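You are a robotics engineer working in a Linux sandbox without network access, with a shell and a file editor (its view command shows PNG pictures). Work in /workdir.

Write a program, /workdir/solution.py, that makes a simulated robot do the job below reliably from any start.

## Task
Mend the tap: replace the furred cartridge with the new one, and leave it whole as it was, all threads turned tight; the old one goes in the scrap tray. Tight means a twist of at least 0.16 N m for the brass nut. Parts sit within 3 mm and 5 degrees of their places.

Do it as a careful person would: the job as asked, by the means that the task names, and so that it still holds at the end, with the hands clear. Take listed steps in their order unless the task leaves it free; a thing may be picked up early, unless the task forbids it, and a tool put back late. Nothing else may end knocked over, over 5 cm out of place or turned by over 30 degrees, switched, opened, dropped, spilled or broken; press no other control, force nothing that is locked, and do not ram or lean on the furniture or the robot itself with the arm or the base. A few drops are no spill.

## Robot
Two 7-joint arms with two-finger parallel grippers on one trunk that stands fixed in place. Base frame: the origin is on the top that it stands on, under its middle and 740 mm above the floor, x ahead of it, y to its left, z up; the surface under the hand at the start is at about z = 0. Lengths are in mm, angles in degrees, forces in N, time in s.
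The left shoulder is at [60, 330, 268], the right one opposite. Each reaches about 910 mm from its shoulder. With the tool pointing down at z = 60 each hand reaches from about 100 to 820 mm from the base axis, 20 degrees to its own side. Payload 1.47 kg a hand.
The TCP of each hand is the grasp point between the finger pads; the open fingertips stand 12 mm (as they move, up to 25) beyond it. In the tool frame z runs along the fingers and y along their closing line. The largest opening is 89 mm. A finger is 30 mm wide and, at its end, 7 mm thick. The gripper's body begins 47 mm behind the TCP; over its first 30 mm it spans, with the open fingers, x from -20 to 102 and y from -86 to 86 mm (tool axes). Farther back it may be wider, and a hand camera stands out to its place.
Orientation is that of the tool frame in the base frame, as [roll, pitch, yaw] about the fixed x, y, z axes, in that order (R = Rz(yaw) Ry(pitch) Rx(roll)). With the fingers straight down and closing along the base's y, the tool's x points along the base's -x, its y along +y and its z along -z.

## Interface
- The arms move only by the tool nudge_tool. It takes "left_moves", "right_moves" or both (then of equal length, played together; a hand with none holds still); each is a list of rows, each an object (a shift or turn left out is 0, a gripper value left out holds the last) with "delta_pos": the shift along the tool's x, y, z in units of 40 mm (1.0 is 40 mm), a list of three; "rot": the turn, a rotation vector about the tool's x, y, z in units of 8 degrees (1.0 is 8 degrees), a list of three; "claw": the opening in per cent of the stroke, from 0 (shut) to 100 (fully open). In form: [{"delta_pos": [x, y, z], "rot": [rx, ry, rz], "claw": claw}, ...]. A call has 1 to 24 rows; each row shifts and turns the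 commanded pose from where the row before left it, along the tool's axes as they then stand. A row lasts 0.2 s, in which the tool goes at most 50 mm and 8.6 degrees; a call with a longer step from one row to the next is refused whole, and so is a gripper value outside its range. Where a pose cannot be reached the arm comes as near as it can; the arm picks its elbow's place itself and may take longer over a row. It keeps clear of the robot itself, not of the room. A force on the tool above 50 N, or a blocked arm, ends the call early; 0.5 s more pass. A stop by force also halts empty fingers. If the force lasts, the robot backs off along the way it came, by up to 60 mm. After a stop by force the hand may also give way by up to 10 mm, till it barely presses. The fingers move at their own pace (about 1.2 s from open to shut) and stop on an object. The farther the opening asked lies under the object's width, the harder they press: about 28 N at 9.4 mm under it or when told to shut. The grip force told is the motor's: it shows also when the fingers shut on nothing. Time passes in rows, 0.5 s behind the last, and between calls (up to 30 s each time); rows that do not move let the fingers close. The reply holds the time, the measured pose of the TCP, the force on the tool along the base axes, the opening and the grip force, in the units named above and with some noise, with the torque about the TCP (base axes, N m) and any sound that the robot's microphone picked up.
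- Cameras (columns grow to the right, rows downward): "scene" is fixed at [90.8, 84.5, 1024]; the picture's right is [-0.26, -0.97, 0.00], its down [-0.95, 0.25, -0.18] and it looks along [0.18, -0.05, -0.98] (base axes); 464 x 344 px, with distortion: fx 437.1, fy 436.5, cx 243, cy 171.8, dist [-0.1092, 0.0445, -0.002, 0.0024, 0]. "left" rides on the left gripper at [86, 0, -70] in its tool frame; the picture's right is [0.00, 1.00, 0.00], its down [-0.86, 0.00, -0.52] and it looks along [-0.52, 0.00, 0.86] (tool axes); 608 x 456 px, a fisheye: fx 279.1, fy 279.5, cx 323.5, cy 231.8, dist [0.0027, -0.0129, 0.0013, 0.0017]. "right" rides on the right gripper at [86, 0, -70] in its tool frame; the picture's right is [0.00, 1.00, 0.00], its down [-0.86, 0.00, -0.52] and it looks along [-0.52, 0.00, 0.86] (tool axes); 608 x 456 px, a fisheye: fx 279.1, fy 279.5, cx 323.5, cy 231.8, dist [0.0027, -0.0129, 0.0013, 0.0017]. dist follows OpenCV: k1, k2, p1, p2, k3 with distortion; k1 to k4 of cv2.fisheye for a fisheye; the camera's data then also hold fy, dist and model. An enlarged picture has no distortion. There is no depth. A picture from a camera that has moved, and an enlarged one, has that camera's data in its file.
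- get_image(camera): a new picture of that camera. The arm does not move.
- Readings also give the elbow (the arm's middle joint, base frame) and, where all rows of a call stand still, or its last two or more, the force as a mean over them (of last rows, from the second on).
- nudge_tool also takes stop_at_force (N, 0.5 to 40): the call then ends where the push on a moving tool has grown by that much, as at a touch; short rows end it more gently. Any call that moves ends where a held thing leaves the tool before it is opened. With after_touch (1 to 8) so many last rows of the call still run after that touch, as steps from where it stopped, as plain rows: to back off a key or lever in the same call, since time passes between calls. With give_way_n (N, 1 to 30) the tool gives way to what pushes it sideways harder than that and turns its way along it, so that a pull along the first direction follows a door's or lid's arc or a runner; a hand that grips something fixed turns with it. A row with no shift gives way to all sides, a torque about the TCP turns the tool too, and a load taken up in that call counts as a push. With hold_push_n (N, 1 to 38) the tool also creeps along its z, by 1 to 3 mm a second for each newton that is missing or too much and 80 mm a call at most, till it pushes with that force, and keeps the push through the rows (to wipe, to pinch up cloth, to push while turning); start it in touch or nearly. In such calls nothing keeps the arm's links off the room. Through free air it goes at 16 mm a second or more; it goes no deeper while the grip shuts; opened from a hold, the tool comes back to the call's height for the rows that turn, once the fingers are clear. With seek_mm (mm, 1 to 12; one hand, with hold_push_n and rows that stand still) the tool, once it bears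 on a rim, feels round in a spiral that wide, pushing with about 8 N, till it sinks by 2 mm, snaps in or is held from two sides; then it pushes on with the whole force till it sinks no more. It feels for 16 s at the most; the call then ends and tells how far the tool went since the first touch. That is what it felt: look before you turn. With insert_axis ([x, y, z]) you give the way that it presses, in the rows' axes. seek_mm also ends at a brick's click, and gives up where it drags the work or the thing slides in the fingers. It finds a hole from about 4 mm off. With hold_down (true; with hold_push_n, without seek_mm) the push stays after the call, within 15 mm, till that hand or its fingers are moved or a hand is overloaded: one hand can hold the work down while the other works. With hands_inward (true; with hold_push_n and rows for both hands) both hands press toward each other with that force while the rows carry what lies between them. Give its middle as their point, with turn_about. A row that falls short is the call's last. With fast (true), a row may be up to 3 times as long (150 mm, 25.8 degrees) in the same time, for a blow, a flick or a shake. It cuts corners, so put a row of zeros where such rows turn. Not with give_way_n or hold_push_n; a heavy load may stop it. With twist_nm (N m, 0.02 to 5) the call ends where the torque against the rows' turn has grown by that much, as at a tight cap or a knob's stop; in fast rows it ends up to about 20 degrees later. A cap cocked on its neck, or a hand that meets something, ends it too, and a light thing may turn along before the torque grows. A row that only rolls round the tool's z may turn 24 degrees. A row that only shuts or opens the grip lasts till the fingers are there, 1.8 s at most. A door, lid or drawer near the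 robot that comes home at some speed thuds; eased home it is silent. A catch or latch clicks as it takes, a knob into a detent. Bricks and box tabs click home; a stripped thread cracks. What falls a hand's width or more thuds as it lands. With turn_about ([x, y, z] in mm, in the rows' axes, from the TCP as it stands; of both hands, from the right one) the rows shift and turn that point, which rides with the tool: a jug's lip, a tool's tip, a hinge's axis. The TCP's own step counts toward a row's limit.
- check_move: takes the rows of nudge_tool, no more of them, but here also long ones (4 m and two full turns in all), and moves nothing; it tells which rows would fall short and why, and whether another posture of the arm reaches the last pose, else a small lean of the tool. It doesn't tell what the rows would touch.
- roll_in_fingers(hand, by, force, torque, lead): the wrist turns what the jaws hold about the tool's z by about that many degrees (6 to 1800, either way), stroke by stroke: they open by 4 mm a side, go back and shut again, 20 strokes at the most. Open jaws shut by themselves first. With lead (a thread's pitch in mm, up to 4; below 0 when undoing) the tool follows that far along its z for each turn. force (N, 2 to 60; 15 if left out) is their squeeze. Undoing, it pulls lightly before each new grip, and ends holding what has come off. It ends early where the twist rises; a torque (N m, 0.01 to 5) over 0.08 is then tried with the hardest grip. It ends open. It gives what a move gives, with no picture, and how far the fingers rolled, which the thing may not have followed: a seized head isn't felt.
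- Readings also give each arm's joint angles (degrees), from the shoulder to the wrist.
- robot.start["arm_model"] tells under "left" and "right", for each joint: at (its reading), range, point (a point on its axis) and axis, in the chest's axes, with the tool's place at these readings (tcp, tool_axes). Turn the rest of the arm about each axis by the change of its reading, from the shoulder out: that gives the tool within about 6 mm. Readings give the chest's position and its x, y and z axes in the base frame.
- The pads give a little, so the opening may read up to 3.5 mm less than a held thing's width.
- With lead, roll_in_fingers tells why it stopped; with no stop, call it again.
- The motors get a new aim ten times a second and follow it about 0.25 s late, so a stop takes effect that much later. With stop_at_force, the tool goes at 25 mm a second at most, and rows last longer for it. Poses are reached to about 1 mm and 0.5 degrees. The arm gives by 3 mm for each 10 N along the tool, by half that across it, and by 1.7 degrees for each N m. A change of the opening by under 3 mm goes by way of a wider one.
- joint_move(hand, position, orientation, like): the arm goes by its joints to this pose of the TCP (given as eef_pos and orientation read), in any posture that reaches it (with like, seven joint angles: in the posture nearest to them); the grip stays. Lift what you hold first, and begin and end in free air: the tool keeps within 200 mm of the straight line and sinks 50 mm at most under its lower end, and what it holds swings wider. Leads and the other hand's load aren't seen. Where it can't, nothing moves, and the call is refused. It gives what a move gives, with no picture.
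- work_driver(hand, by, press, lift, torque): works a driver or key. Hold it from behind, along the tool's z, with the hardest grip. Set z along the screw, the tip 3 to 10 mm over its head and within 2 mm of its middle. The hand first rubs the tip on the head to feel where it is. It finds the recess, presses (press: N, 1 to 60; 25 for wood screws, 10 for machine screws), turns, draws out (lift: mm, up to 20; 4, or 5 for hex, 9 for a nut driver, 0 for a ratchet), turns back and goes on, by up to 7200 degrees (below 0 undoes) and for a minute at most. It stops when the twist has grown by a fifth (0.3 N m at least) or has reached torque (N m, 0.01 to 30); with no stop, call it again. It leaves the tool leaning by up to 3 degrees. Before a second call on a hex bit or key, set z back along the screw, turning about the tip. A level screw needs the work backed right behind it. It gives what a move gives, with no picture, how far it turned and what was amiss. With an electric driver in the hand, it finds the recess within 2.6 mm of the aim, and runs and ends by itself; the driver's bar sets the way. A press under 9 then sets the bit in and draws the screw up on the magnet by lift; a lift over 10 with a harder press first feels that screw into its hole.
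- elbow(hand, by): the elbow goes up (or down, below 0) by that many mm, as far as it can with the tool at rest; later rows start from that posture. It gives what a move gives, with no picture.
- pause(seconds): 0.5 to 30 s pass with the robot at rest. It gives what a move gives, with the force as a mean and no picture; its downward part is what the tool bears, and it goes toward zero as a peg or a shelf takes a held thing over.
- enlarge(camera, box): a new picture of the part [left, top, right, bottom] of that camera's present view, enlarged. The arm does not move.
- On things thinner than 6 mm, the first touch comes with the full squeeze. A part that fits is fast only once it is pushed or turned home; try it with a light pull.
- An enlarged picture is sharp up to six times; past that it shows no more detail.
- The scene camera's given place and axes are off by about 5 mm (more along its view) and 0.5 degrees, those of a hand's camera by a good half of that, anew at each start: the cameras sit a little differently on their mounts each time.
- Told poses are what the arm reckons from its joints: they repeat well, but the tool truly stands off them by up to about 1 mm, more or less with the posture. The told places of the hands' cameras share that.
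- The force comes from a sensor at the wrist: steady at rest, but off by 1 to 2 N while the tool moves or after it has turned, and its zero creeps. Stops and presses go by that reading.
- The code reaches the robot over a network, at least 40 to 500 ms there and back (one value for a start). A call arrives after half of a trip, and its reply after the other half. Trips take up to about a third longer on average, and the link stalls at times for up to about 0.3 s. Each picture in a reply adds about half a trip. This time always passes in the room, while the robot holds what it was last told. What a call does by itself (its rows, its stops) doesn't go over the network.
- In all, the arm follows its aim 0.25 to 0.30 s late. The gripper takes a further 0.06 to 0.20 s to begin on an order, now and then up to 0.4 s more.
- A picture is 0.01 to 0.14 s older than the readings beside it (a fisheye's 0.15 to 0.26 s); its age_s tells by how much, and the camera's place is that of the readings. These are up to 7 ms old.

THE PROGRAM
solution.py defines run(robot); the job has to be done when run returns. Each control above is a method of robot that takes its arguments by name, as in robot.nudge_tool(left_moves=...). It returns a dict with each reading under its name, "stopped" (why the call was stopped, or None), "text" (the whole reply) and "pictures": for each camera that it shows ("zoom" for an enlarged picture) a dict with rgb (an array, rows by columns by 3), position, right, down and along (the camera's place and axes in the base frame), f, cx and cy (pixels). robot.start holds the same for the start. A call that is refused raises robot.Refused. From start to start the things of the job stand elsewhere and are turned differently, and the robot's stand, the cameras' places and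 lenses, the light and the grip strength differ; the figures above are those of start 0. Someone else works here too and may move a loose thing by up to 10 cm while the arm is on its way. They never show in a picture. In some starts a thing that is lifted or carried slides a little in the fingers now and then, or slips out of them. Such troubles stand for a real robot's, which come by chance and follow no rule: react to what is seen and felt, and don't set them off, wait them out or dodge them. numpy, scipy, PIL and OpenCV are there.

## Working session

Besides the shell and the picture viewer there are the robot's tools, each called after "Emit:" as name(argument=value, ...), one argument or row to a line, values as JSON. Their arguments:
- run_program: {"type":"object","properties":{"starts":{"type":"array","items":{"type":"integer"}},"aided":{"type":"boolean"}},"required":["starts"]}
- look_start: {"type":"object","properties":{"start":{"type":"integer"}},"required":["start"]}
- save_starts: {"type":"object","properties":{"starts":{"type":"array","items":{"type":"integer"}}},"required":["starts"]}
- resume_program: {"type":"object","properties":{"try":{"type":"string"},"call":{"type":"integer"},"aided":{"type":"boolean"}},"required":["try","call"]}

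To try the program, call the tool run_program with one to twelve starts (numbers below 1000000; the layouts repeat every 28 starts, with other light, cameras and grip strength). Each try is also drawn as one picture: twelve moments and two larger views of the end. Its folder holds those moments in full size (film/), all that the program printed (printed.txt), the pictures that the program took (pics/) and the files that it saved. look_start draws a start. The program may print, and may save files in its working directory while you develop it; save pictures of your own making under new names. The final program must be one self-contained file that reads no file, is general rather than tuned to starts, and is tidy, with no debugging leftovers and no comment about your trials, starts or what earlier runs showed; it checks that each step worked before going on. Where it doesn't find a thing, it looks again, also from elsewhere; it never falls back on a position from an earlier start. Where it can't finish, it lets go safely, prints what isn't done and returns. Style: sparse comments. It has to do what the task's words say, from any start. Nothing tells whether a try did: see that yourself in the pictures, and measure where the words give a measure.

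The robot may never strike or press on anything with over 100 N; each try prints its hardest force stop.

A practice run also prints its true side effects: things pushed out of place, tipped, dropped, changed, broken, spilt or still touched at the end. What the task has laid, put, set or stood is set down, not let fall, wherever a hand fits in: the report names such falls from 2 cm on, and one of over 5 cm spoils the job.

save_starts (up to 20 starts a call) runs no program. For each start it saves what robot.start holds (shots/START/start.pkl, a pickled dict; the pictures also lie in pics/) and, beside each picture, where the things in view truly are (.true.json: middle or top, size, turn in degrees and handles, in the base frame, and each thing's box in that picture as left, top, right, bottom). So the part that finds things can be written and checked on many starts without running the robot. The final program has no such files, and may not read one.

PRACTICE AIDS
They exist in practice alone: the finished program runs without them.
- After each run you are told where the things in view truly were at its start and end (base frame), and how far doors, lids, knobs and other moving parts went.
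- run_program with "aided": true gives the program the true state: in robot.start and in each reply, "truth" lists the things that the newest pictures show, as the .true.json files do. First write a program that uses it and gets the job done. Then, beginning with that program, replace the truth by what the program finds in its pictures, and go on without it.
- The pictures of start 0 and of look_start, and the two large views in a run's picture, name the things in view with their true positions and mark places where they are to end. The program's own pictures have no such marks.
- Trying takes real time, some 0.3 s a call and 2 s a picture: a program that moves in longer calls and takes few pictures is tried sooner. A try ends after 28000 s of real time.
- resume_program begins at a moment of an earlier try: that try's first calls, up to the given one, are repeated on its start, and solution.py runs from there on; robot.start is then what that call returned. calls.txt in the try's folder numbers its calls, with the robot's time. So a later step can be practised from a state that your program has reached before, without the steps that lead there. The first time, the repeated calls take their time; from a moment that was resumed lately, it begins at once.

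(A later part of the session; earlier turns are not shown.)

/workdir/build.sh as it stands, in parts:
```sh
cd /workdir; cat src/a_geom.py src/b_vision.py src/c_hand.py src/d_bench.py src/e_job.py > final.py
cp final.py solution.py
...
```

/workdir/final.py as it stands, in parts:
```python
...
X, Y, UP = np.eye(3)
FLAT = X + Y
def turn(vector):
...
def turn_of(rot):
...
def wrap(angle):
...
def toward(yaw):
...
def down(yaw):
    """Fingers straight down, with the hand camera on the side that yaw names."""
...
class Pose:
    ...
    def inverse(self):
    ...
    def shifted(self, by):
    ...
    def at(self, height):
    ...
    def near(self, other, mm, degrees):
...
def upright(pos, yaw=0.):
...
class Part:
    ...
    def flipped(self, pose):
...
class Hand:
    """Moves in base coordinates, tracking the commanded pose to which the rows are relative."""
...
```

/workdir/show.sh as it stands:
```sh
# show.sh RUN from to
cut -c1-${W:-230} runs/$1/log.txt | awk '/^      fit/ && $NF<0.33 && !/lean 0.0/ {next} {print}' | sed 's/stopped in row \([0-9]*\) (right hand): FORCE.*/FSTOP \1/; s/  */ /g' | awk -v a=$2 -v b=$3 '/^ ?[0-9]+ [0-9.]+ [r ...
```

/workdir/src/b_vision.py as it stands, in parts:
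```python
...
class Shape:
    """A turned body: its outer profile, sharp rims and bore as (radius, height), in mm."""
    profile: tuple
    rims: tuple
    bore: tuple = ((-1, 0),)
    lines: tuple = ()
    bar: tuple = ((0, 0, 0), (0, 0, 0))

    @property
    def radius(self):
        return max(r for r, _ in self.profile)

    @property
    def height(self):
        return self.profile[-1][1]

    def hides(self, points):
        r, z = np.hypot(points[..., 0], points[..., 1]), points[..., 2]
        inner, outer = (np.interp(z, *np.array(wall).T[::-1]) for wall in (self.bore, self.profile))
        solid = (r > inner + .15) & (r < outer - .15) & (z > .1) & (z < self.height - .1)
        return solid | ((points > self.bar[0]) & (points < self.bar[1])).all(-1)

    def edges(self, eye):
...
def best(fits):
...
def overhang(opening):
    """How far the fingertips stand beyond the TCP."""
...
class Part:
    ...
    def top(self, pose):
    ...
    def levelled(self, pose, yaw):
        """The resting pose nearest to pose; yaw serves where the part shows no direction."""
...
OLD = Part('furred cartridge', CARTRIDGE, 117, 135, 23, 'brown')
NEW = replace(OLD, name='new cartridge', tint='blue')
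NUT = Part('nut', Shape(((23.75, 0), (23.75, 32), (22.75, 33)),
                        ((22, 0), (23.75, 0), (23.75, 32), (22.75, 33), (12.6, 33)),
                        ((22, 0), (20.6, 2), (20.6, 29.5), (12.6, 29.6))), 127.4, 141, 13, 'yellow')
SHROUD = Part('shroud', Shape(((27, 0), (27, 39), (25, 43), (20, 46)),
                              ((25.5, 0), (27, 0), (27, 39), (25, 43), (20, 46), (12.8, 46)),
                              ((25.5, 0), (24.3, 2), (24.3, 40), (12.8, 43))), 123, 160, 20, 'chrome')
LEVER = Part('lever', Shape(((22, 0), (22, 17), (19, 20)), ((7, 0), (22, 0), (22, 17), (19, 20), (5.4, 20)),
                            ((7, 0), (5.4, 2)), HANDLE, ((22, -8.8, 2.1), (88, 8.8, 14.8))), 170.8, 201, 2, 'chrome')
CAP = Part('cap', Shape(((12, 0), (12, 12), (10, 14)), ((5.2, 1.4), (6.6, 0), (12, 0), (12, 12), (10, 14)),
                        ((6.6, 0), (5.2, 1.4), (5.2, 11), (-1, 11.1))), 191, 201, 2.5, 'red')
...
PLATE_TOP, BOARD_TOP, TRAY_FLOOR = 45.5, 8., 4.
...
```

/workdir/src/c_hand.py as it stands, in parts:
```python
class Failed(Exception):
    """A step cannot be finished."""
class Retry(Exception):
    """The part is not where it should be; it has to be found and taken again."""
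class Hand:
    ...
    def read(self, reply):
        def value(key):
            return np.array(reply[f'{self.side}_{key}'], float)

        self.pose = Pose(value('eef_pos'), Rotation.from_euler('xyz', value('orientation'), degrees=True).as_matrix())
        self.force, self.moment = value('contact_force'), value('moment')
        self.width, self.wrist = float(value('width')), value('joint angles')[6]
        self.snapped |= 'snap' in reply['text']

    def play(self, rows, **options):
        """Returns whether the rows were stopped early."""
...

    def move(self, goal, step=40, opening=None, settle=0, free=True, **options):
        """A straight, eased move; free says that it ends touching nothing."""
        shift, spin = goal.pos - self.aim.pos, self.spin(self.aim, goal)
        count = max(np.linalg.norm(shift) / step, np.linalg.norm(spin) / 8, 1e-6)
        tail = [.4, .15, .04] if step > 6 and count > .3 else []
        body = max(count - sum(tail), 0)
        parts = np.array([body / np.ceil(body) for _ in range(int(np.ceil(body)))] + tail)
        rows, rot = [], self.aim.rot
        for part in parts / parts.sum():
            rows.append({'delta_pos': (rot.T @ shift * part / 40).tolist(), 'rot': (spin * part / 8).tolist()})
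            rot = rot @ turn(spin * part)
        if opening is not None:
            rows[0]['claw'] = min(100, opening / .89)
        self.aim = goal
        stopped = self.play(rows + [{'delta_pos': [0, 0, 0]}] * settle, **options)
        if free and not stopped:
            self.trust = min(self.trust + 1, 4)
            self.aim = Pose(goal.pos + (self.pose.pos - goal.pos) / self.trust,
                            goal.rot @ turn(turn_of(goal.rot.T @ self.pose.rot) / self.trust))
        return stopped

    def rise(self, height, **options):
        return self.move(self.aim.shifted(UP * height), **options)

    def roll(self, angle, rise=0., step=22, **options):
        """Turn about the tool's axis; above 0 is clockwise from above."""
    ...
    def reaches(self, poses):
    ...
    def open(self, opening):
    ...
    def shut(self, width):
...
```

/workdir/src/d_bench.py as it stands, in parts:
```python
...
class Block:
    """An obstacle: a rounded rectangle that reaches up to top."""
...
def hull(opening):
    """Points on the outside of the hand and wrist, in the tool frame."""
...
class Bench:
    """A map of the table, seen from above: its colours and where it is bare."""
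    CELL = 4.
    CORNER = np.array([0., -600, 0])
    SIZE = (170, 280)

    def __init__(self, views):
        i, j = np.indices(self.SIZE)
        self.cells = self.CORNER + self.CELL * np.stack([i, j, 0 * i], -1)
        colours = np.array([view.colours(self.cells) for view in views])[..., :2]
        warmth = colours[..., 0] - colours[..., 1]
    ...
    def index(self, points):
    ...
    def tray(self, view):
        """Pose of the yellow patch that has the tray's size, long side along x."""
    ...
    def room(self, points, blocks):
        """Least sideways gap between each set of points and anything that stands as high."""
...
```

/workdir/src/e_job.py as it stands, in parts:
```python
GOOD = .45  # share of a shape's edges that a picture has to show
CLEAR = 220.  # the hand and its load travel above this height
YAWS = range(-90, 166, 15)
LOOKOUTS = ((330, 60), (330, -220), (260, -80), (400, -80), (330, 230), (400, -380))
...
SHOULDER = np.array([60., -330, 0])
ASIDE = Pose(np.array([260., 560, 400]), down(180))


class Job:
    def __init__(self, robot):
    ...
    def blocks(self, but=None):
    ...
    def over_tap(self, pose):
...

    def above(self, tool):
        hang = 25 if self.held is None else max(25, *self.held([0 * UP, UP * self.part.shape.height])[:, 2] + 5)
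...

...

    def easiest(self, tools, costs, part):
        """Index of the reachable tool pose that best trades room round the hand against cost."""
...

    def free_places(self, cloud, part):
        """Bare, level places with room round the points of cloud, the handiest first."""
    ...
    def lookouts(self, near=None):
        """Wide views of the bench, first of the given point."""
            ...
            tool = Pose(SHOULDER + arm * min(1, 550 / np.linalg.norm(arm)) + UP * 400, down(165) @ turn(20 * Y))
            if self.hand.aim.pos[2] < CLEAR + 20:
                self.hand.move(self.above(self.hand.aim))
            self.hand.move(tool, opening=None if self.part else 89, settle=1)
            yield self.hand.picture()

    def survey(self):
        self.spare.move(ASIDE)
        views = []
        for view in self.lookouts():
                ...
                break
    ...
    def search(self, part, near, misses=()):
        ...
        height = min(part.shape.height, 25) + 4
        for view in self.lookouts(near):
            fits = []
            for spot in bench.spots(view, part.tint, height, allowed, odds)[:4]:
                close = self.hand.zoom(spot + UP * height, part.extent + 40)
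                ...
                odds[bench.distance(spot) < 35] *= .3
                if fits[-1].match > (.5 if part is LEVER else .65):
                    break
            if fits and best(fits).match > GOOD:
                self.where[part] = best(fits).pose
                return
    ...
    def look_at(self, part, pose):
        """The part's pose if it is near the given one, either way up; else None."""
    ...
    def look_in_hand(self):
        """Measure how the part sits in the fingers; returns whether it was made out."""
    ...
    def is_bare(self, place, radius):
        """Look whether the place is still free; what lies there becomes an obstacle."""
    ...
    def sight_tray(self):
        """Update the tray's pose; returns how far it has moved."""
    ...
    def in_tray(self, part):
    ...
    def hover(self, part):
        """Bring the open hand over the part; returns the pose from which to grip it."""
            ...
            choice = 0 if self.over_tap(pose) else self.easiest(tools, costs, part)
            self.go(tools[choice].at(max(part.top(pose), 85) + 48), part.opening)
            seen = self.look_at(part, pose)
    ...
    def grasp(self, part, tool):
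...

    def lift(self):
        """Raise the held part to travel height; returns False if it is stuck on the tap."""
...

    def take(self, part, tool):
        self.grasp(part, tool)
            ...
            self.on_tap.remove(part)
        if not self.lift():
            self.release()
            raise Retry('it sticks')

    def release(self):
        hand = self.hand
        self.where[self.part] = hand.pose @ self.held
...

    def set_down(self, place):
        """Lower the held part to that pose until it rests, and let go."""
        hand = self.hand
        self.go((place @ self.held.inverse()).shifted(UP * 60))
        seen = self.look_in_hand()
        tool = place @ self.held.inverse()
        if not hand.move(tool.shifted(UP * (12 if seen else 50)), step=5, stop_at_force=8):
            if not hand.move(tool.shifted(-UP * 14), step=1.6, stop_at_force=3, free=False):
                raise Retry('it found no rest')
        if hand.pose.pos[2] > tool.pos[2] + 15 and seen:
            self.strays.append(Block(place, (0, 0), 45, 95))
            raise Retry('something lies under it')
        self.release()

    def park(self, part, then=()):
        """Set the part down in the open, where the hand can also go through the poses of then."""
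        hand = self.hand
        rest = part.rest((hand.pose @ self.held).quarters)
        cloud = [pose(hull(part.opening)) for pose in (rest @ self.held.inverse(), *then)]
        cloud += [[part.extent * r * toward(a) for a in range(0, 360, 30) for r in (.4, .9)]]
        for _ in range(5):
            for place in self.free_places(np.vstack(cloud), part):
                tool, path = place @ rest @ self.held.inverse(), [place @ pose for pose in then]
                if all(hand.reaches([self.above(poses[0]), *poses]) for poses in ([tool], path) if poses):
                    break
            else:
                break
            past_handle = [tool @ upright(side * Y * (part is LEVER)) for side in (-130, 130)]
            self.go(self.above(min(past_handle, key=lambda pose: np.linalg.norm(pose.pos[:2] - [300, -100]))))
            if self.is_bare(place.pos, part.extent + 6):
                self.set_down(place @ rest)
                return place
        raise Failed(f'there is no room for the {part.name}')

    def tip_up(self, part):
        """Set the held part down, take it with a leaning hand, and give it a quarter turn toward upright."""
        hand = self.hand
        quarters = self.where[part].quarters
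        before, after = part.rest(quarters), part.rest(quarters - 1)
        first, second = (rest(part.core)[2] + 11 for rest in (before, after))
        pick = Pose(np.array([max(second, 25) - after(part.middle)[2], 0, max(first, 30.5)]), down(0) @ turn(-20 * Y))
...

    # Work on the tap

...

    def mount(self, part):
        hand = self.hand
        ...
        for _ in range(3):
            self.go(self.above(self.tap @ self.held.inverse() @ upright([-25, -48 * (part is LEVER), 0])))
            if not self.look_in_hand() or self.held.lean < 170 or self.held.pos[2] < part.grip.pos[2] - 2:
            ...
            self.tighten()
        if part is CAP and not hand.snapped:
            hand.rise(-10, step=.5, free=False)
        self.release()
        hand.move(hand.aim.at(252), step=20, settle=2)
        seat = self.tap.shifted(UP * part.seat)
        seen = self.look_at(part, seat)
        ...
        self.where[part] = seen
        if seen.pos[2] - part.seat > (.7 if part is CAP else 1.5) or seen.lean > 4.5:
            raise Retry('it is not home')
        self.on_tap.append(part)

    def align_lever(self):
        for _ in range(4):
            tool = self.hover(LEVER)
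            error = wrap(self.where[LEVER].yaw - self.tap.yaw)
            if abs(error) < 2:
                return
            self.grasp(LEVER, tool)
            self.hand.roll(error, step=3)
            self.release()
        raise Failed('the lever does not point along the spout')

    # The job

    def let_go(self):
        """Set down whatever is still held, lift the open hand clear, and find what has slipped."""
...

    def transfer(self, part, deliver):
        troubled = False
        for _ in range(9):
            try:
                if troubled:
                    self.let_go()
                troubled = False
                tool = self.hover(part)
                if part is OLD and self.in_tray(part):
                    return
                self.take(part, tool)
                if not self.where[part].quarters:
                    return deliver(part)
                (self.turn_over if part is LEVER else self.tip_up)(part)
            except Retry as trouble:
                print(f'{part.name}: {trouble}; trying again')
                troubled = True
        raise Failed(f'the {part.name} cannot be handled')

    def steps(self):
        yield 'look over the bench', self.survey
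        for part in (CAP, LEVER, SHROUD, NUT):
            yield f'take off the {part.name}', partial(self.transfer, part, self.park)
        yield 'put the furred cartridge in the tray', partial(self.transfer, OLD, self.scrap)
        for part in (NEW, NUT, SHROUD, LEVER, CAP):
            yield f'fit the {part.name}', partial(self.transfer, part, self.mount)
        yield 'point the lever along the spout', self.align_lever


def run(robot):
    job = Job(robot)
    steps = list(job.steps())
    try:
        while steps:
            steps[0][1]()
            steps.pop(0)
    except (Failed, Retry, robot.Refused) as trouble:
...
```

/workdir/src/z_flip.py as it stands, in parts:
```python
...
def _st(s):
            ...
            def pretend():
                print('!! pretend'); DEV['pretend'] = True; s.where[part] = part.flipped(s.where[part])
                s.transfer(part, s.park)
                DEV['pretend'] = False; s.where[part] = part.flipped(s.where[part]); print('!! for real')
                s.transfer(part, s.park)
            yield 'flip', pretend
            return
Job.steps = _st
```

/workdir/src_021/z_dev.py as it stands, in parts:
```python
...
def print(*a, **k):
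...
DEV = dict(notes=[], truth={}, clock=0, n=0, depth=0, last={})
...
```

View /workdir/start0/pics/000_scene.png

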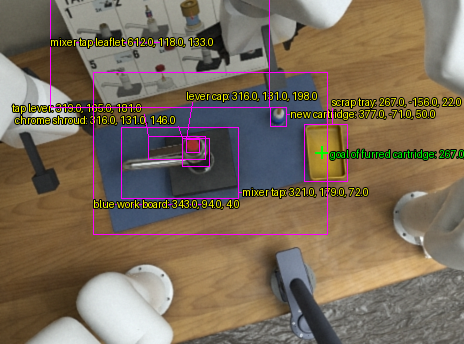

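```bash
cd /workdir; cp -r src src_025; python3 - <<'EOF'
import re
def sub(path, old, new, count=1):
    s = open(path).read()
    assert s.count(old) >= 1, (path, old)
    assert count != 1 or s.count(old) == 1, (path, old, s.count(old))
    open(path, 'w').write(s.replace(old, new))

H = 'src/c_hand.py'
sub(H, """        self.width, self.wrist = float(value('width')), value('joint angles')[6]
""", """        self.width, self.joints = float(value('width')), value('joint angles')
        self.wrist = self.joints[6]
""")
s = open(H).read()
a, b = s.index('    def move(self'), s.index('    def rise(self')
s = s[:a] + '''    def leg(self, goal, step, eased):
        """Rows for the straight way to goal, which becomes the commanded pose."""
        shift, spin = goal.pos - self.aim.pos, self.spin(self.aim, goal)
        count = max(np.linalg.norm(shift) / step, np.linalg.norm(spin) / 8, 1e-6)
        tail = [.4, .15, .04] if eased and count > .3 else []
        body = max(count - sum(tail), 0)
        parts = np.array([body / np.ceil(body) for _ in range(int(np.ceil(body)))] + tail)
        rows, rot = [], self.aim.rot
        for part in parts / parts.sum():
            rows.append({'delta_pos': (rot.T @ shift * part / 40).tolist(), 'rot': (spin * part / 8).tolist()})
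            rot = rot @ turn(spin * part)
        self.aim = goal
        return rows

    def move(self, goal, via=(), step=40, opening=None, settle=0, free=True, **options):
        """Returns whether it was stopped; free says that the move ends touching nothing."""
        legs = [self.leg(pose, step, False) for pose in via] + [self.leg(goal, step, step > 6)]
        if opening is not None:
            legs[1 if via else 0][0]['claw'] = min(100, opening / .89)
        stopped = self.play(sum(legs, []) + [{'delta_pos': [0, 0, 0]}] * settle, **options)
        if free and not stopped:
            self.trust = min(self.trust + 1, 4)
            self.aim = Pose(goal.pos + (self.pose.pos - goal.pos) / self.trust,
                            goal.rot @ turn(turn_of(goal.rot.T @ self.pose.rot) / self.trust))
        return stopped

    def swing(self, goal, posture):
        """Go by the joints, into the posture nearest to the given one."""
        angles = Rotation.from_matrix(goal.rot).as_euler('xyz', degrees=True)
        self.read(self.robot.joint_move(hand=self.side, position=goal.pos.tolist(), orientation=angles.tolist(),
                                        like=[float(angle) for angle in posture]))
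        self.aim, self.trust = self.pose, 1

''' + s[b:]
open(H, 'w').write(s)

V = 'src/b_vision.py'
sub(V, '''    @property
    def grip(self):''', '''    @property
    def corners(self):
        ring = [self.shape.radius * toward(a) for a in range(0, 360, 45)] + [self.shape.bar[1][0] * X]
        return np.array([point + UP * z for point in ring for z in (0, self.shape.height)])

    @property
    def grip(self):''')
sub('src/d_bench.py', 'SIZE = (170, 280)', 'SIZE = (190, 280)')

J = 'src/e_job.py'
sub(J, """CLEAR = 220.  # the hand and its load travel above this height
""", """LOW, HIGH = 112., 220.  # heights that clear the loose things, and the tap
""")
sub(J, """ASIDE = Pose(np.array([260., 560, 400]), down(180))
""", """ASIDE = Pose(np.array([260., 560, 400]), down(180))
HANDOVER = Pose(np.array([370., -40, 370]), down(-90))
HANDOVER_POSTURE = (3, -22, -14, 150, 80, 95, 51)  # of the left arm, with room to roll its wrist
""")
s = open(J).read()
a, b = s.index('    def above(self'), s.index('    def easiest(self')
s = s[:a] + '''    def above(self, tool, floor=None):
        """The pose, raised until the hand and its load clear the floor height, or else what stands near."""
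        load = [self.held(self.part.corners)] if self.part else []
        points = tool(np.vstack([hull(24), hull(70), *load]))
        lowest = points[:, 2].min()
        if floor is None:
            floor = LOW if self.bench.room(points + UP * (LOW - lowest), self.blocks(but=self.part)) > 20 else HIGH
        return tool.shifted(UP * max(floor - lowest, 0))

    def go(self, tool, opening=None):
        """Up, across and down to the pose, no higher than the things on the way ask for."""
        hand, start = self.hand, self.hand.aim
        shift, spin = (tool.pos - start.pos) * FLAT, hand.spin(start, tool)
        shares = np.linspace(0, 1, int(max(np.linalg.norm(shift) / 28, np.linalg.norm(spin) / 8)) + 2)
        path = [Pose(start.pos * FLAT + share * shift, start.rot @ turn(share * spin)) for share in shares]
        floors = ndimage.maximum_filter1d([self.above(pose).pos[2] for pose in path], 3)
        slope = np.interp(shares, (0, 1), np.maximum(floors[[0, -1]], (start.pos[2], tool.pos[2])))
        *via, end = (pose.at(height) for pose, height in zip(path, np.maximum(floors, slope)))
        level = end.pos[2] < tool.pos[2] + 3
        stopped = hand.move(tool if level else end, via, opening=opening, settle=2 * level)
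        if not level and not stopped:
            stopped = hand.move(tool, step=5, settle=2, stop_at_force=12)
        if stopped or np.linalg.norm(hand.pose.pos - tool.pos) > 12:
            raise Retry('the hand did not get there')

''' + s[b:]
open(J, 'w').write(s)
sub(J, """            if self.hand.aim.pos[2] < CLEAR + 20:
                self.hand.move(self.above(self.hand.aim))
            self.hand.move(tool, opening=None if self.part else 89, settle=1)
""", """            self.hand.move(tool, [self.above(self.hand.aim, HIGH)], opening=None if self.part else 89, settle=1)
""")
sub(J, """        self.spare.move(ASIDE)
        views = []""", """        self.spare.move(ASIDE)
        views = []""")
sub(J, """        for view in self.lookouts(near):
            fits = []
            for spot in""", """        fits, sure = [], .5 if part is LEVER else .65
        for count, view in enumerate(self.lookouts(near)):
            for spot in""")
sub(J, """                if fits[-1].match > (.5 if part is LEVER else .65):
                    break
            if fits and best(fits).match > GOOD:
""", """                if fits[-1].match > sure:
                    break
            if fits and best(fits).match > max(sure - .03 - .04 * count, GOOD):
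""")
sub(J, "self.go(tools[choice].at(max(part.top(pose), 85) + 48), part.opening)", "self.go(tools[choice].at(max(part.top(pose) + 48, LOW + 26)), part.opening)")

s = open(J).read()
a, b = s.index('    def lift(self'), s.index('    def take(self')
s = s[:a] + '''    def draw_off(self):
        """Pull the held part gently off the tap, if it is on it; returns False if it is stuck."""
        hand, part = self.hand, self.part
        pose = hand.aim @ self.held
        if not self.over_tap(pose) or pose.pos[2] > part.entry + 4:
            return True
        pull = {'step': 2, 'stop_at_force': 20} if part is CAP else {'step': 3, 'stop_at_force': 14}
        return not hand.rise(part.entry + 6 - pose.pos[2], free=False, **pull)

''' + s[b:]
s = s.replace('self.lift()', 'self.draw_off()')
a, b = s.index('    def set_down(self'), s.index('    # Work on the tap')
s = s[:a] + '''    def set_down(self, place):
        """Lower the held part to that pose under it until it rests, and let go."""
        hand = self.hand
        seen = self.look_in_hand()
        tool = place @ self.held.inverse()
        if not hand.move(tool.shifted(UP * (12 if seen else 35)), step=5, stop_at_force=8):
            if not hand.move(tool.shifted(-UP * 14), step=1.6, stop_at_force=3, free=False):
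                raise Retry('it found no rest')
        if hand.pose.pos[2] > tool.pos[2] + 15 and seen:
            self.strays.append(Block(place, (0, 0), 45, 95))
            raise Retry('something lies under it')
        self.release()

    def park(self, part, then=()):
        """Set the part down in the open, where the hand can also go through the poses of then."""
        hand = self.hand
        rest = part.rest((hand.pose @ self.held).quarters)
        cloud = [pose(hull(part.opening)) for pose in (rest @ self.held.inverse(), *then)]
        cloud += [[part.extent * r * toward(a) for a in range(0, 360, 30) for r in (.4, .9)]]
        for _ in range(5):
            for place in self.free_places(np.vstack(cloud), part):
                tool, path = place @ rest @ self.held.inverse(), [place @ pose for pose in then]
                if all(hand.reaches([self.above(poses[0]), *poses]) for poses in ([tool], path) if poses):
                    break
            else:
                break
            beside = [tool @ upright(side * (part.extent + 55) * Y) for side in (-1, 1)]
            self.go(self.above(min(beside, key=lambda pose: np.linalg.norm(pose.pos[:2] - [300, -100]))))
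            if self.is_bare(place.pos, part.extent + 6):
                self.go(self.above(tool))
                self.set_down(place @ rest)
                return place
        raise Failed(f'there is no room for the {part.name}')

    def tip_up(self, part):
        """Set the held part down and stand it upright, by quarter turns of a leaning hand."""
        hand, turns = self.hand, []
        up, back = upright(40 * UP), upright(-60 * UP)
        for quarters in range(self.where[part].quarters, 0, -1):
            before, after = part.rest(quarters), part.rest(quarters - 1)
            first, second = (rest(part.core)[2] + 11 for rest in (before, after))
            pick = Pose(np.array([max(second, 25) - after(part.middle)[2], 0, max(first, 30.5)]), down(0) @ turn(-20 * Y))
            turns.append((before, after, pick, after @ before.inverse() @ pick))
        place = self.park(part, [pose for *_, pick, stand in turns for pose in (pick, up @ stand, stand, stand @ back)])
        for before, after, pick, stand in turns:
            self.go((place @ pick).at(LOW + 30), part.opening)
            seen = self.look_at(part, self.where[part])
            found = seen and part.levelled(seen, place.yaw) @ before.inverse()
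            if not found or found.lean > 5 or abs(wrap(found.yaw - place.yaw)) > 30:
                raise Retry('it has not stayed as it was put')
            place = found.at(place.pos[2])
            self.where[part] = place @ before
            self.grasp(part, place @ pick)
            hand.move(place @ up @ stand, [place @ up @ pick])
            self.set_down(place @ after)
            hand.move(hand.aim @ back, step=15)

    def turn_over(self, part):
        """Pass the lever to the other hand, which rolls it over by its handle, and take it back."""
        hand, spare = self.hand, self.spare
        self.go(HANDOVER)
        self.look_in_hand()
        lever = hand.pose @ self.held
        handle = lever @ Pose(np.array([74, 0, 8.5]), turn(-90 * Y))
        back, posture = upright(-70 * UP), spare.joints
        try:
            spare.swing(handle @ back, HANDOVER_POSTURE)
            hand.rise(0)
            if spare.move(handle, step=5, opening=50, settle=1, stop_at_force=8):
                raise Retry('the other hand did not get there')
            spare.shut(18)
            lever = spare.pose.inverse() @ lever
            self.release()
            hand.rise(50, settle=1)
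            spare.roll(180, step=12)
            self.where[part] = self.look_at(part, spare.pose @ lever) or spare.pose @ lever
            self.grasp(part, upright(self.where[part].pos, hand.aim.yaw) @ part.grip)
        finally:
            spare.open(50)
            spare.move(spare.aim @ back, step=15)
            spare.swing(ASIDE, posture)
        self.park(part)

    def scrap(self, part):
        for _ in range(4):
            floors = [self.tray @ upright(UP * TRAY_FLOOR, yaw) for yaw in (90, 270, 60, 120, 240, 300)]
            tools = [floor @ self.held.inverse() for floor in floors]
            costs = np.array([abs(wrap(tool.yaw - self.tap.yaw)) / 20 for tool in tools])
            choice = self.easiest(tools, costs, part)
            self.go(self.above(tools[choice], HIGH))
            if self.sight_tray() < 12:
                self.hand.move(self.above(tools[choice]))
                self.set_down(upright(self.tray.pos + UP * TRAY_FLOOR, floors[choice].yaw))
                self.hand.rise(85, settle=2)
                seen = self.look_at(part, self.where[part])
                self.where[part] = seen or self.where[part]
                self.hand.move(self.above(self.hand.aim, HIGH), settle=1)
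                self.sight_tray()
                if not seen or not self.in_tray(part):
                    raise Retry('it is not seen in the tray')
                return
        raise Failed('the tray does not stay in place')

''' + s[b:]
open(J, 'w').write(s)

sub(J, '''    def mount(self, part):''', '''    def press_cap(self):
        """Push the cap home with the shut fingertips."""
        hand = self.hand
        touch = CAP.seat + CAP.shape.height + overhang(0)
        hand.move(hand.aim.at(touch + 14), step=10)
        hand.open(0)
        hand.move(hand.aim.at(touch - 8), step=1, stop_at_force=20, free=False)
        hand.move(hand.aim.at(touch + 8), step=3)

    def mount(self, part):''')
sub(J, "self.go(self.above(self.tap @ self.held.inverse() @ upright([-25, -48 * (part is LEVER), 0])))",
       "self.go(self.above(self.tap @ self.held.inverse() @ upright([-25, -48 * (part is LEVER), 0]), HIGH))")
sub(J, """        if part is CAP and not hand.snapped:
            hand.rise(-10, step=.5, free=False)
        self.release()
        hand.move(hand.aim.at(252), step=20, settle=2)
""", """        self.release()
        if part is CAP and not hand.snapped:
            self.press_cap()
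        hand.move(hand.aim.at(252), step=20, opening=part.opening, settle=2)
""")
sub(J, """        if seen.pos[2] - part.seat > (.7 if part is CAP else 1.5) or seen.lean > 4.5:
""", """        if seen.pos[2] - part.seat > 1.5 or seen.lean > 4.5 or (part is CAP and not hand.snapped):
""")
s = open(J).read()
a, b = s.index('    def align_lever(self'), s.index('    # The job')
s = s[:a] + '''    def align_lever(self):
        """Returns whether the lever already points along the spout."""
        tool = self.hover(LEVER)
        error = wrap(self.where[LEVER].yaw - self.tap.yaw)
        if abs(error) >= 2:
            self.grasp(LEVER, tool)
            self.hand.roll(error, step=3)
            self.release()
        return abs(error) < 2

''' + s[b:]
a, b = s.index('    def transfer(self'), s.index('def run(robot)')
s = s[:a] + '''    def transfer(self, part, deliver):
        """Take the part and deliver it, or first set it upright; returns whether it was delivered."""
        tool = self.hover(part)
        if part is OLD and self.in_tray(part):
            return True
        self.take(part, tool)
        if self.where[part].quarters:
            (self.turn_over if part is LEVER else self.tip_up)(part)
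            return False
        deliver(part)
        return True

    def persist(self, name, attempt):
        troubled = False
        for _ in range(12):
            try:
                if troubled:
                    self.let_go()
                troubled = False
                if attempt():
                    return
            except Retry as trouble:
                print(f'{name}: {trouble}; trying again')
                troubled = True
        raise Failed('too many tries came to nothing')

    def steps(self):
        for part in (CAP, LEVER, SHROUD, NUT):
            yield f'take off the {part.name}', partial(self.transfer, part, self.park)
        yield 'put the furred cartridge in the tray', partial(self.transfer, OLD, self.scrap)
        for part in (NEW, NUT, SHROUD, LEVER, CAP):
            yield f'fit the {part.name}', partial(self.transfer, part, self.mount)
        yield 'point the lever along the spout', self.align_lever


''' + s[b:]
s = s.replace("""        while steps:
            steps[0][1]()
""", """        job.survey()
        while steps:
            job.persist(*steps[0])
""")
open(J, 'w').write(s)
EOF
tail -62 src/e_job.py
```

```text
    def let_go(self):
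        """Set down whatever is still held, lift the open hand clear, and find what has slipped."""
        hand, part = self.hand, self.part
        if hand.loaded and self.draw_off():
            self.park(part)
        lost = self.part and hand.pose @ self.held
        self.part = self.held = None
        hand.open(max(hand.width + 8, part.opening if part else 0))
        hand.move(self.above(hand.aim), step=20)
        if lost and self.over_tap(lost):
            self.where[part] = upright(self.tap.pos + UP * part.seat, lost.yaw)
        elif lost:
            self.search(part, lost.pos)

    def transfer(self, part, deliver):
        """Take the part and deliver it, or first set it upright; returns whether it was delivered."""
        tool = self.hover(part)
        if part is OLD and self.in_tray(part):
            return True
        self.take(part, tool)
        if self.where[part].quarters:
            (self.turn_over if part is LEVER else self.tip_up)(part)
            return False
        deliver(part)
        return True

    def persist(self, name, attempt):
        troubled = False
        for _ in range(12):
            try:
                if troubled:
                    self.let_go()
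                troubled = False
                if attempt():
                    return
            except Retry as trouble:
                print(f'{name}: {trouble}; trying again')
                troubled = True
        raise Failed('too many tries came to nothing')

    def steps(self):
        for part in (CAP, LEVER, SHROUD, NUT):
            yield f'take off the {part.name}', partial(self.transfer, part, self.park)
        yield 'put the furred cartridge in the tray', partial(self.transfer, OLD, self.scrap)
        for part in (NEW, NUT, SHROUD, LEVER, CAP):
            yield f'fit the {part.name}', partial(self.transfer, part, self.mount)
        yield 'point the lever along the spout', self.align_lever


def run(robot):
    job = Job(robot)
    steps = list(job.steps())
    try:
        job.survey()
        while steps:
            job.persist(*steps[0])
            steps.pop(0)
    except (Failed, Retry, robot.Refused) as trouble:
        print(f'Stopped: {trouble}. Not done: ' + ', '.join(name for name, _ in steps))
        with suppress(Failed, Retry, robot.Refused):
            job.let_go()
    job.hand.rise(90)
```

```bash
cd /workdir; python3 - <<'EOF'
def sub(path, old, new):
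    s = open(path).read()
    assert s.count(old) == 1, (path, old, s.count(old))
    open(path, 'w').write(s.replace(old, new))
J = 'src/e_job.py'
sub(J, "            hand.rise(0)\n", "")
sub(J, "np.linalg.norm(shift) / 28", "np.linalg.norm(shift) / 34")
sub(J, "        hand.move(self.above(hand.aim), step=20)\n", "        hand.move(self.above(hand.aim, HIGH), step=20)\n")
sub(J, """            hand.move(hand.aim @ back, step=15)

    def turn_over""", """            hand.move(hand.aim @ back, step=15)
        self.go(self.above(Pose(hand.aim.pos, down(place.yaw))))

    def turn_over""")
F = 'src/z_flip.py'
sub(F, """                s.transfer(part, s.park)
                DEV['pretend'] = False; s.where[part] = part.flipped(s.where[part]); print('!! for real')
                s.transfer(part, s.park)
""", """                s.persist('p', partial(s.transfer, part, s.park))
                DEV['pretend'] = False; s.where[part] = part.flipped(s.where[part]); print('!! for real')
                s.persist('r', partial(s.transfer, part, s.park))
                return True
""")
sub(F, """            yield 'flip', pretend
            return
""", """            yield 'flip', pretend
            return
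""")
EOF
cat > src/z_drop.py <<'EOF'
# dev: let go of the carried part at random moments, to exercise the recovery
import random
_play = Hand.play
RNG = random.Random(os.getpid() ^ time.time_ns())
DEV.update(drops=0, rate=1 / 130, max_drops=3)
def _pl(s, rows, **o):
    moving = [i for i, r in enumerate(rows) if np.linalg.norm(r.get('delta_pos', [0, 0, 0])) > .1]
    if s.loaded and s.side == 'right' and DEV['drops'] < DEV['max_drops']:
        for i in moving:
            if i >= 2 and RNG.random() < DEV['rate']:
                DEV['drops'] += 1; w = s.width
                if _play(s, rows[:i], **o): return True
                s.loaded = False
                _play(s, [dict(rows[i], claw=(w + 5) / .89)] + [{k: v for k, v in r.items() if k != 'claw'} for r in rows[i + 1:i + 2]])
                print('!! drop', DEV['step'], s.pose.pos)
                _play(s, [{'delta_pos': [0, 0, 0]}] * 2); _play(s, [{'claw': 0}])
                s.aim, s.trust = s.pose, 0
                raise Retry('it slipped out of the fingers')
    return _play(s, rows, **o)
Hand.play = _pl
EOF
sh build.sh z_dev.py z_flip.py; rm -f log.txt
```

```text
1380 solution.py
```

Emit:
run_program(
  starts=[56,60,62,68,69,57],
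  aided=true,
)

```text
start 56: the program ran to its end; ended at 328 s after 159 calls; force stops 0; side effects: none; picture: runs/027_start56/film.png
truly, at the start (base frame, mm): mixer tap middle [321.0, 179.0, 72.0], turned -96.0 degrees; new cartridge middle [377.0, -71.0, 50.0], turned 25.0 degrees; chrome shroud middle [316.0, 131.0, 146.0], turned -96.0 degrees; tap lever middle [320.0, 165.0, 181.0], turned -96.0 degrees; lever cap middle [316.0, 131.0, 198.0], turned -96.0 degrees; scrap tray top [267.0, -156.0, 12.0], turned 79.0 degrees; mixer tap leaflet middle [612.0, 118.0, 133.0], turned -91.0 degrees; scrap tray middle [267.0, -156.0, 22.0], turned 79.0 degrees; blue work board middle [343.0, 94.0, 4.0], turned -89.0 degrees
truly, at the end (base frame, mm): mixer tap middle [321.0, 179.0, 72.0], turned -96.0 degrees; new cartridge middle [377.0, -71.0, 50.0], turned 25.0 degrees; chrome shroud middle [316.0, 131.0, 146.0], turned -96.0 degrees; tap lever middle [319.0, 165.0, 180.0], turned -96.0 degrees; lever cap middle [384.0, -227.0, 7.0], turned -85.0 degrees; scrap tray top [267.0, -156.0, 12.0], turned 79.0 degrees; scrap tray middle [267.0, -156.0, 22.0], turned 79.0 degrees; blue work board middle [343.0, 94.0, 4.0], turned -89.0 degrees; mixer tap leaflet middle [612.0, 118.0, 133.0], turned -91.0 degrees
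37 !! pretend
89 !! for real
139 r: it slipped out of the fingers; trying again
END 159 328.4

start 60: the program ran to its end; ended at 355 s after 181 calls; force stops 0; side effects: none; picture: runs/027_start60/film.png
truly, at the start (base frame, mm): mixer tap middle [337.0, 124.0, 72.0], turned -71.0 degrees; new cartridge middle [150.0, -64.0, 17.0], turned 93.0 degrees; chrome shroud middle [353.0, 79.0, 146.0], turned -71.0 degrees; tap lever middle [342.0, 111.0, 181.0], turned -71.0 degrees; lever cap middle [353.0, 79.0, 198.0], turned -71.0 degrees; scrap tray top [385.0, -133.0, 12.0], turned -86.0 degrees; scrap tray middle [385.0, -133.0, 22.0], turned -86.0 degrees; blue work board middle [334.0, 84.0, 4.0], turned -86.0 degrees; mixer tap leaflet middle [615.0, 80.0, 133.0], turned -90.0 degrees
truly, at the end (base frame, mm): mixer tap middle [337.0, 124.0, 72.0], turned -71.0 degrees; new cartridge middle [150.0, -64.0, 17.0], turned 93.0 degrees; chrome shroud middle [313.0, -311.0, 23.0], turned 77.0 degrees; tap lever middle [421.0, -274.0, 10.0], turned -70.0 degrees; brass nut middle [353.0, 79.0, 144.0], turned -71.0 degrees; lever cap middle [337.0, -239.0, 7.0], turned -91.0 degrees; furred cartridge middle [353.0, 79.0, 159.0], turned -71.0 degrees; scrap tray top [385.0, -133.0, 12.0], turned -86.0 degrees; scrap tray middle [385.0, -133.0, 22.0], turned -86.0 degrees; blue work board middle [334.0, 84.0, 4.0], turned -86.0 degrees
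74 !! pretend
95 p: it slipped out of the fingers; trying again
128 !! for real
END 181 355.1

start 62: the program ran to its end; ended at 645 s after 309 calls; force stops 0; side effects: none; picture: runs/027_start62/film.png
truly, at the start (base frame, mm): mixer tap middle [345.0, 150.0, 72.0], turned -88.0 degrees; new cartridge middle [394.0, -85.0, 50.0], turned 176.0 degrees; chrome shroud middle [347.0, 103.0, 146.0], turned -88.0 degrees; tap lever middle [345.0, 137.0, 181.0], turned -88.0 degrees; lever cap middle [347.0, 103.0, 198.0], turned -88.0 degrees; scrap tray top [297.0, -164.0, 12.0], turned 1.0 degrees; scrap tray middle [297.0, -164.0, 22.0], turned 1.0 degrees; blue work board middle [346.0, 50.0, 4.0], turned -91.0 degrees; mixer tap leaflet middle [613.0, 54.0, 133.0], turned -90.0 degrees
truly, at the end (base frame, mm): mixer tap middle [345.0, 150.0, 72.0], turned -88.0 degrees; new cartridge middle [394.0, -85.0, 50.0], turned 176.0 degrees; chrome shroud middle [312.0, -359.0, 23.0], turned -88.0 degrees; tap lever middle [432.0, -298.0, 10.0], turned -88.0 degrees; brass nut middle [302.0, -2.0, 32.0], turned 57.0 degrees; lever cap middle [335.0, -287.0, 7.0], turned -88.0 degrees; furred cartridge middle [348.0, 103.0, 159.0], turned -88.0 degrees; scrap tray top [314.0, -168.0, 12.0], turned -4.0 degrees; blue work board middle [347.0, 50.0, 4.0], turned -91.0 degrees; scrap tray middle [314.0, -168.0, 22.0], turned -4.0 degrees; mixer tap leaflet middle [613.0, 54.0, 133.0], turned -90.0 degrees
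172 !! moved scrap tray [297.0, -164.0, 22.0] [314.0, -168.0, 22.0] 0
172 r: it slipped out of the fingers; trying again
218 r: the fingers met something; trying again
227 r: the fingers met something; trying again
236 r: the fingers met something; trying again
245 r: the fingers met something; trying again
254 r: the fingers met something; trying again
263 r: the fingers met something; trying again
272 r: the fingers met something; trying again
281 r: the fingers met something; trying again
289 r: the fingers met something; trying again
298 r: the fingers met something; trying again
306 r: the fingers met something; trying again
306 Stopped: too many tries came to nothing. Not done: flip
END 309 644.7

start 68: the program ran to its end; ended at 330 s after 143 calls; force stops 0; side effects: none; picture: runs/027_start68/film.png
truly, at the start (base frame, mm): mixer tap middle [369.0, 139.0, 72.0], turned -93.0 degrees; new cartridge middle [212.0, -55.0, 50.0], turned -37.0 degrees; chrome shroud middle [367.0, 92.0, 146.0], turned -93.0 degrees; tap lever middle [369.0, 126.0, 181.0], turned -93.0 degrees; lever cap middle [367.0, 92.0, 198.0], turned -93.0 degrees; scrap tray top [405.0, -78.0, 12.0], turned 43.0 degrees; scrap tray middle [405.0, -78.0, 22.0], turned 43.0 degrees; mixer tap leaflet middle [615.0, 30.0, 133.0], turned -90.0 degrees; blue work board middle [338.0, 35.0, 4.0], turned -93.0 degrees
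truly, at the end (base frame, mm): mixer tap middle [369.0, 139.0, 72.0], turned -93.0 degrees; new cartridge middle [212.0, -55.0, 50.0], turned -37.0 degrees; chrome shroud middle [367.0, 92.0, 146.0], turned -93.0 degrees; tap lever middle [336.0, -311.0, 10.0], turned -93.0 degrees; lever cap middle [336.0, -203.0, 15.0], turned -93.0 degrees; furred cartridge middle [367.0, 92.0, 159.0], turned -93.0 degrees; scrap tray top [405.0, -78.0, 12.0], turned 43.0 degrees; scrap tray middle [405.0, -78.0, 22.0], turned 43.0 degrees; blue work board middle [338.0, 35.0, 4.0], turned -93.0 degrees
52 !! pretend
97 !! for real
END 143 329.8

start 69: the program ran to its end; ended at 504 s after 245 calls; force stops 0; side effects: none; picture: runs/027_start69/film.png
truly, at the start (base frame, mm): mixer tap middle [298.0, 117.0, 72.0], turned -87.0 degrees; new cartridge middle [354.0, -79.0, 50.0], turned 59.0 degrees; chrome shroud middle [301.0, 69.0, 146.0], turned -87.0 degrees; tap lever middle [299.0, 103.0, 181.0], turned -87.0 degrees; lever cap middle [301.0, 69.0, 198.0], turned -87.0 degrees; scrap tray top [237.0, -117.0, 12.0], turned 100.0 degrees; scrap tray middle [237.0, -117.0, 22.0], turned 100.0 degrees; mixer tap leaflet middle [562.0, 66.0, 133.0], turned -91.0 degrees; blue work board middle [286.0, 35.0, 4.0], turned -84.0 degrees
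truly, at the end (base frame, mm): mixer tap middle [297.0, 117.0, 72.0], turned -88.0 degrees; new cartridge middle [299.0, 70.0, 159.0], turned -1.0 degrees; chrome shroud middle [299.0, 70.0, 146.0], turned -82.0 degrees; tap lever middle [298.0, 104.0, 181.0], turned -88.0 degrees; lever cap middle [299.0, 69.0, 198.0], turned -43.0 degrees; furred cartridge middle [236.0, -116.0, 54.0], turned -80.0 degrees; scrap tray top [237.0, -117.0, 12.0], turned 100.0 degrees; blue work board middle [285.0, 35.0, 4.0], turned -84.0 degrees; mixer tap leaflet middle [562.0, 66.0, 133.0], turned -91.0 degrees; scrap tray middle [237.0, -117.0, 22.0], turned 100.0 degrees

END 245 504.1

start 57: the program ran to its end; ended at 407 s after 174 calls; force stops 0; side effects: none; picture: runs/027_start57/film.png
truly, at the start (base frame, mm): mixer tap middle [276.0, 178.0, 72.0], turned -104.0 degrees; new cartridge middle [95.0, -58.0, 17.0], turned -88.0 degrees; chrome shroud middle [264.0, 132.0, 146.0], turned -104.0 degrees; tap lever middle [273.0, 165.0, 181.0], turned -104.0 degrees; lever cap middle [264.0, 132.0, 198.0], turned -104.0 degrees; scrap tray top [331.0, -94.0, 12.0], turned -87.0 degrees; mixer tap leaflet middle [564.0, 157.0, 133.0], turned -91.0 degrees; scrap tray middle [331.0, -94.0, 22.0], turned -87.0 degrees; blue work board middle [285.0, 125.0, 4.0], turned -87.0 degrees
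truly, at the end (base frame, mm): mixer tap middle [276.0, 178.0, 72.0], turned -104.0 degrees; new cartridge middle [481.0, -287.0, 17.0], turned -180.0 degrees; chrome shroud middle [458.0, -371.0, 23.0], turned -115.0 degrees; tap lever middle [299.0, -359.0, 10.0], turned -104.0 degrees; brass nut middle [217.0, -22.0, 25.0], turned 129.0 degrees; lever cap middle [337.0, -215.0, 7.0], turned -89.0 degrees; furred cartridge middle [333.0, -92.0, 54.0], turned -90.0 degrees; scrap tray top [331.0, -93.0, 12.0], turned -87.0 degrees; scrap tray middle [331.0, -93.0, 22.0], turned -87.0 degrees
56 BARE False (array([ 432., -240.,    0.]), 61.90169943749474)
119 BARE False (array([ 264., -468.,    0.]), 34.91906810393447)
163 Stopped: there is no room for the new cartridge. Not done: fit the new cartridge, fit the nut, fit the shroud, fit the lever, fit 
END 174 406.5
```

```bash
cd /workdir; W=190 sh show.sh 027_start57 150 180; W=190 sh show.sh 027_start57 50 60;  W=190 sh show.sh 027_start57 116 123
```

```text
150 347.0 r [386.8 -93. 399.7] e [-0.2 1. -0.3] yaw 165.0 lean 20.1 F [-1. -0.5 0.8] M [ 0.06 -0.2 -0.05] w 88.9 J7 -135 
152 350.2 r [329.8 60.4 400.2] e [-0.2 0.4 0.2] yaw 165.1 lean 20.2 F [-0.8 0.1 0.7] M [-0.03 -0.16 -0.01] w 88.9 J7 -112 
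154 354.0 r [ 330.2 -219.8 399.5] e [ 0.2 0.2 -0.5] yaw 165.1 lean 20.0 F [-1. -0.3 0.8] M [ 0.02 -0.18 -0.03] w 88.9 J7 -154 
 TRAY [330. -94. 8.] 180.0 2.0
157 360.7 r [113.9 -58. 244.5] e [-0.08 -0.72 -0.8 ] yaw 2.5 lean 0.2 F [ 0.6 -0.1 0.4] M [0.01 0.09 0. ] w 50.8 J7 8 
158 361.8 r [113.9 -57.9 244.7] e [-0.08 -0.62 -0.6 ] yaw 2.0 lean 0.2 F [ 0.3 -0.1 0.2] M [0. 0.03 0.01] w 50.8 J7 8 
159 367.5 r [114.1 -58.1 136.9] e [ 0.12 -0.82 -1.1 ] yaw 2.1 lean 0.2 F [ 0.3 -0.2 0.2] M [0.04 0.05 0. ] w 50.8 J7 19 
 fit n=160 pos [136.69 -57.5 16.73] lean 90.2 yaw 0.4 match 0.58
 SEEN new cartridge [ 94.71 -58.88 16.61] yaw 0.4 lean 90.2 true [95.0, -58.0, 17.0] yaw -88.0 tilt 90 @368
## take new cartridge cpu 21
161 369.5 r [115.2 -58.8 136.9] e [ 0.5 -0.58 -0.82] yaw 2.0 lean 0.2 F [0.2 0.1 0.1] M [-0.02 0.03 0. ] w 50.8 J7 19 
162 376.0 r [114.5 -58.6 27. ] e [-0.2 -0.38 -0.57] yaw 2.1 lean 0.1 F [ 0.1 -0.4 -0.2] M [0.06 0.02 0. ] w 50.8 J7 44 
163 377.7 r [114.6 -58.5 27.1] e [-0.05 -0.18 -0.33] yaw 2.1 lean 0.0 F [-0.1 -0.4 0.3] M [ 0.02 0.02 -0.01] w 34.1 J7 44 
## tip_up new cartridge cpu 21
## park new cartridge cpu 21
Stopped: there is no room for the new cartridge. Not done: fit the new cartridge, fit the nut, fit the shroud, fit the lever, fit the cap, point the lever along the spout
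## let_go cpu 23
## park new cartridge cpu 23
165 385.8 r [ 379.9 -307.9 139.7] e [ 0.67 0.37 -0.29] yaw -89.6 lean 0.3 F [-0.4 -0.2 -0.5] M [ 0.03 -0.06 -0.01] w 34.1 J7 81 
 BARE True (array([ 480., -288., 0.]), 51.5)
167 389.1 r [ 479.9 -307. 139.7] e [ 0.17 0.89 -0.29] yaw -89.6 lean 0.2 F [-0.3 -0.6 -0.6] M [ 0.09 -0.05 0. ] w 34.1 J7 91 
 fit n=168 pos [ 480.47 -328.38 129.1 ] lean 90.5 yaw -85.1 match 0.68
 HELD new cartridge True [22.08 0.05 10.18] [-127.47 -0.25 -126.86] true [480.0, -287.0, 130.0] yaw -180.0 tilt 90 @389
169 395.1 r [ 480.1 -306.8 38.4] e [ 0.14 1.17 -1.39] yaw -89.5 lean 0.4 F [ 0. 0.2 -0.3] M [-0.03 0. 0. ] w 34.1 J7 100 
170 398.0 r [ 480.4 -307. 27.1] e [ 0.44 0.97 13.31] yaw -89.6 lean 0.3 F [-0.2 0.2 0. ] M [-0.04 -0.06 0.01] w 34.1 J7 101 FSTOP 10
171 399.6 r [ 480.3 -307. 27.1] e [-0.1 0. 0. ] yaw -89.6 lean 0.3 F [-0.5 0.3 0. ] M [-0.05 -0.07 0.01] w 50.4 J7 101 
172 400.9 r [ 480.3 -307. 27. ] e [-0.1 0. -0.1] yaw -89.6 lean 0.3 F [-0.4 0.2 0. ] M [-0.04 -0.06 0. ] w 58.3 J7 101 
173 404.6 r [ 479.6 -307.2 245.9] e [-0.8 -0.2 0.52] yaw -89.6 lean 0.3 F [ 0.2 0.3 -0.1] M [-0.05 0.02 0. ] w 58.3 J7 87 
174 406.5 r [ 479.7 -307. 335.4] e [ 0.1 0.2 -0.5] yaw -89.6 lean 0.3 F [-0.2 0.6 -0.6] M [-0.08 -0.03 0. ] w 58.3 J7 87 
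 50 107.1 r [264.8 131.3 238.5] e [ 0.24 -0.41 -0.15] yaw 75.9 lean 0.2 F [-0.1 0. -0.2] M [0.01 0. 0. ] w 60.1 J7 -7 
 51 110.0 r [264.3 132. 196.6] e [-0.26 0.29 -0.25] yaw 75.7 lean 0.2 F [-0.1 -0.2 0.1] M [ 0.04 -0.02 0.01] w 60.1 J7 -6 
 52 112.3 r [264.3 131.8 197. ] e [-0.2 0.02 0.21] yaw 75.7 lean 0.2 F [0. 0.2 0.5] M [-0.03 0.01 0. ] w 44.0 J7 -6 
 53 115.8 r [264.4 131.6 233.5] e [-0.1 -0.18 -0.3 ] yaw 75.7 lean 0.2 F [ 0.1 -0.3 -1.1] M [0.03 0.01 0. ] w 44.0 J7 -6 
## park lever cpu 10
 55 121.2 r [ 314.8 -244.8 138.7] e [-1.33 -0.29 -0.1 ] yaw 75.7 lean 0.2 F [-0.4 -0.2 -1.2] M [ 0.02 -0.05 0. ] w 44.0 J7 -55 
 BARE False (array([ 432., -240., 0.]), 61.90169943749474)
 58 127.0 r [ 183.3 -364.4 247.2] e [-0.83 0.11 0.4 ] yaw 75.6 lean 0.2 F [ 0.1 -0.5 -1.2] M [0.07 0.02 0. ] w 44.0 J7 -103 
 BARE True (array([ 300., -360., 0.]), 61.90169943749474)
 60 131.0 r [ 290.7 -392.4 139.3] e [-0.84 -0.28 0.5 ] yaw 75.6 lean 0.3 F [ 0. -0.5 -0.9] M [0.06 0. 0. ] w 44.0 J7 -102 
 fit n=61 pos [ 290.56 -393.6 112.39] lean 6.6 yaw 75.8 match 0.55
 fit n=61 pos [ 290.56 -393.61 112.4 ] lean 6.7 yaw 75.8 match 0.55
 fit n=61 pos [ 290.56 -393.62 112.4 ] lean 6.7 yaw 75.8 match 0.54
 HELD lever True [-0.71 -0.05 26.52] [-0.04 -6.55 -0.14] true [299.0, -359.0, 120.0] yaw -104.0 tilt 6 @131
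117 273.3 r [ 184.8 -446.8 253.5] e [ 2.08 0.32 -2.82] yaw 75.9 lean 0.4 F [ 1.1 0.4 -1.9] M [-0.06 0.17 0. ] w 46.9 J7 -110 
118 279.0 r [ 184.8 -447.2 147.7] e [ 2.08 -0.08 -0.61] yaw 75.4 lean 0.4 F [ 0. -0.2 -1.2] M [0.02 0. 0. ] w 46.9 J7 -111 
 BARE False (array([ 264., -468., 0.]), 34.91906810393447)
 check: right hand would fall short: row 1, 2 (row 1: the arm would meet the robot's body; short by 352.0 mm and 36.0 degrees; another posture of th
 check: right hand would fall short: row 1 (row 1: the arm would meet the robot's body; short by 280.0 mm and 70.0 degrees; another posture of the a
123 287.5 r [290.4 18.1 148.4] e [1.72 0.14 0.09] yaw -59.7 lean 0.2 F [ 0. 0.3 -1.4] M [-0.05 0. 0. ] w 46.9 J7 73 
```

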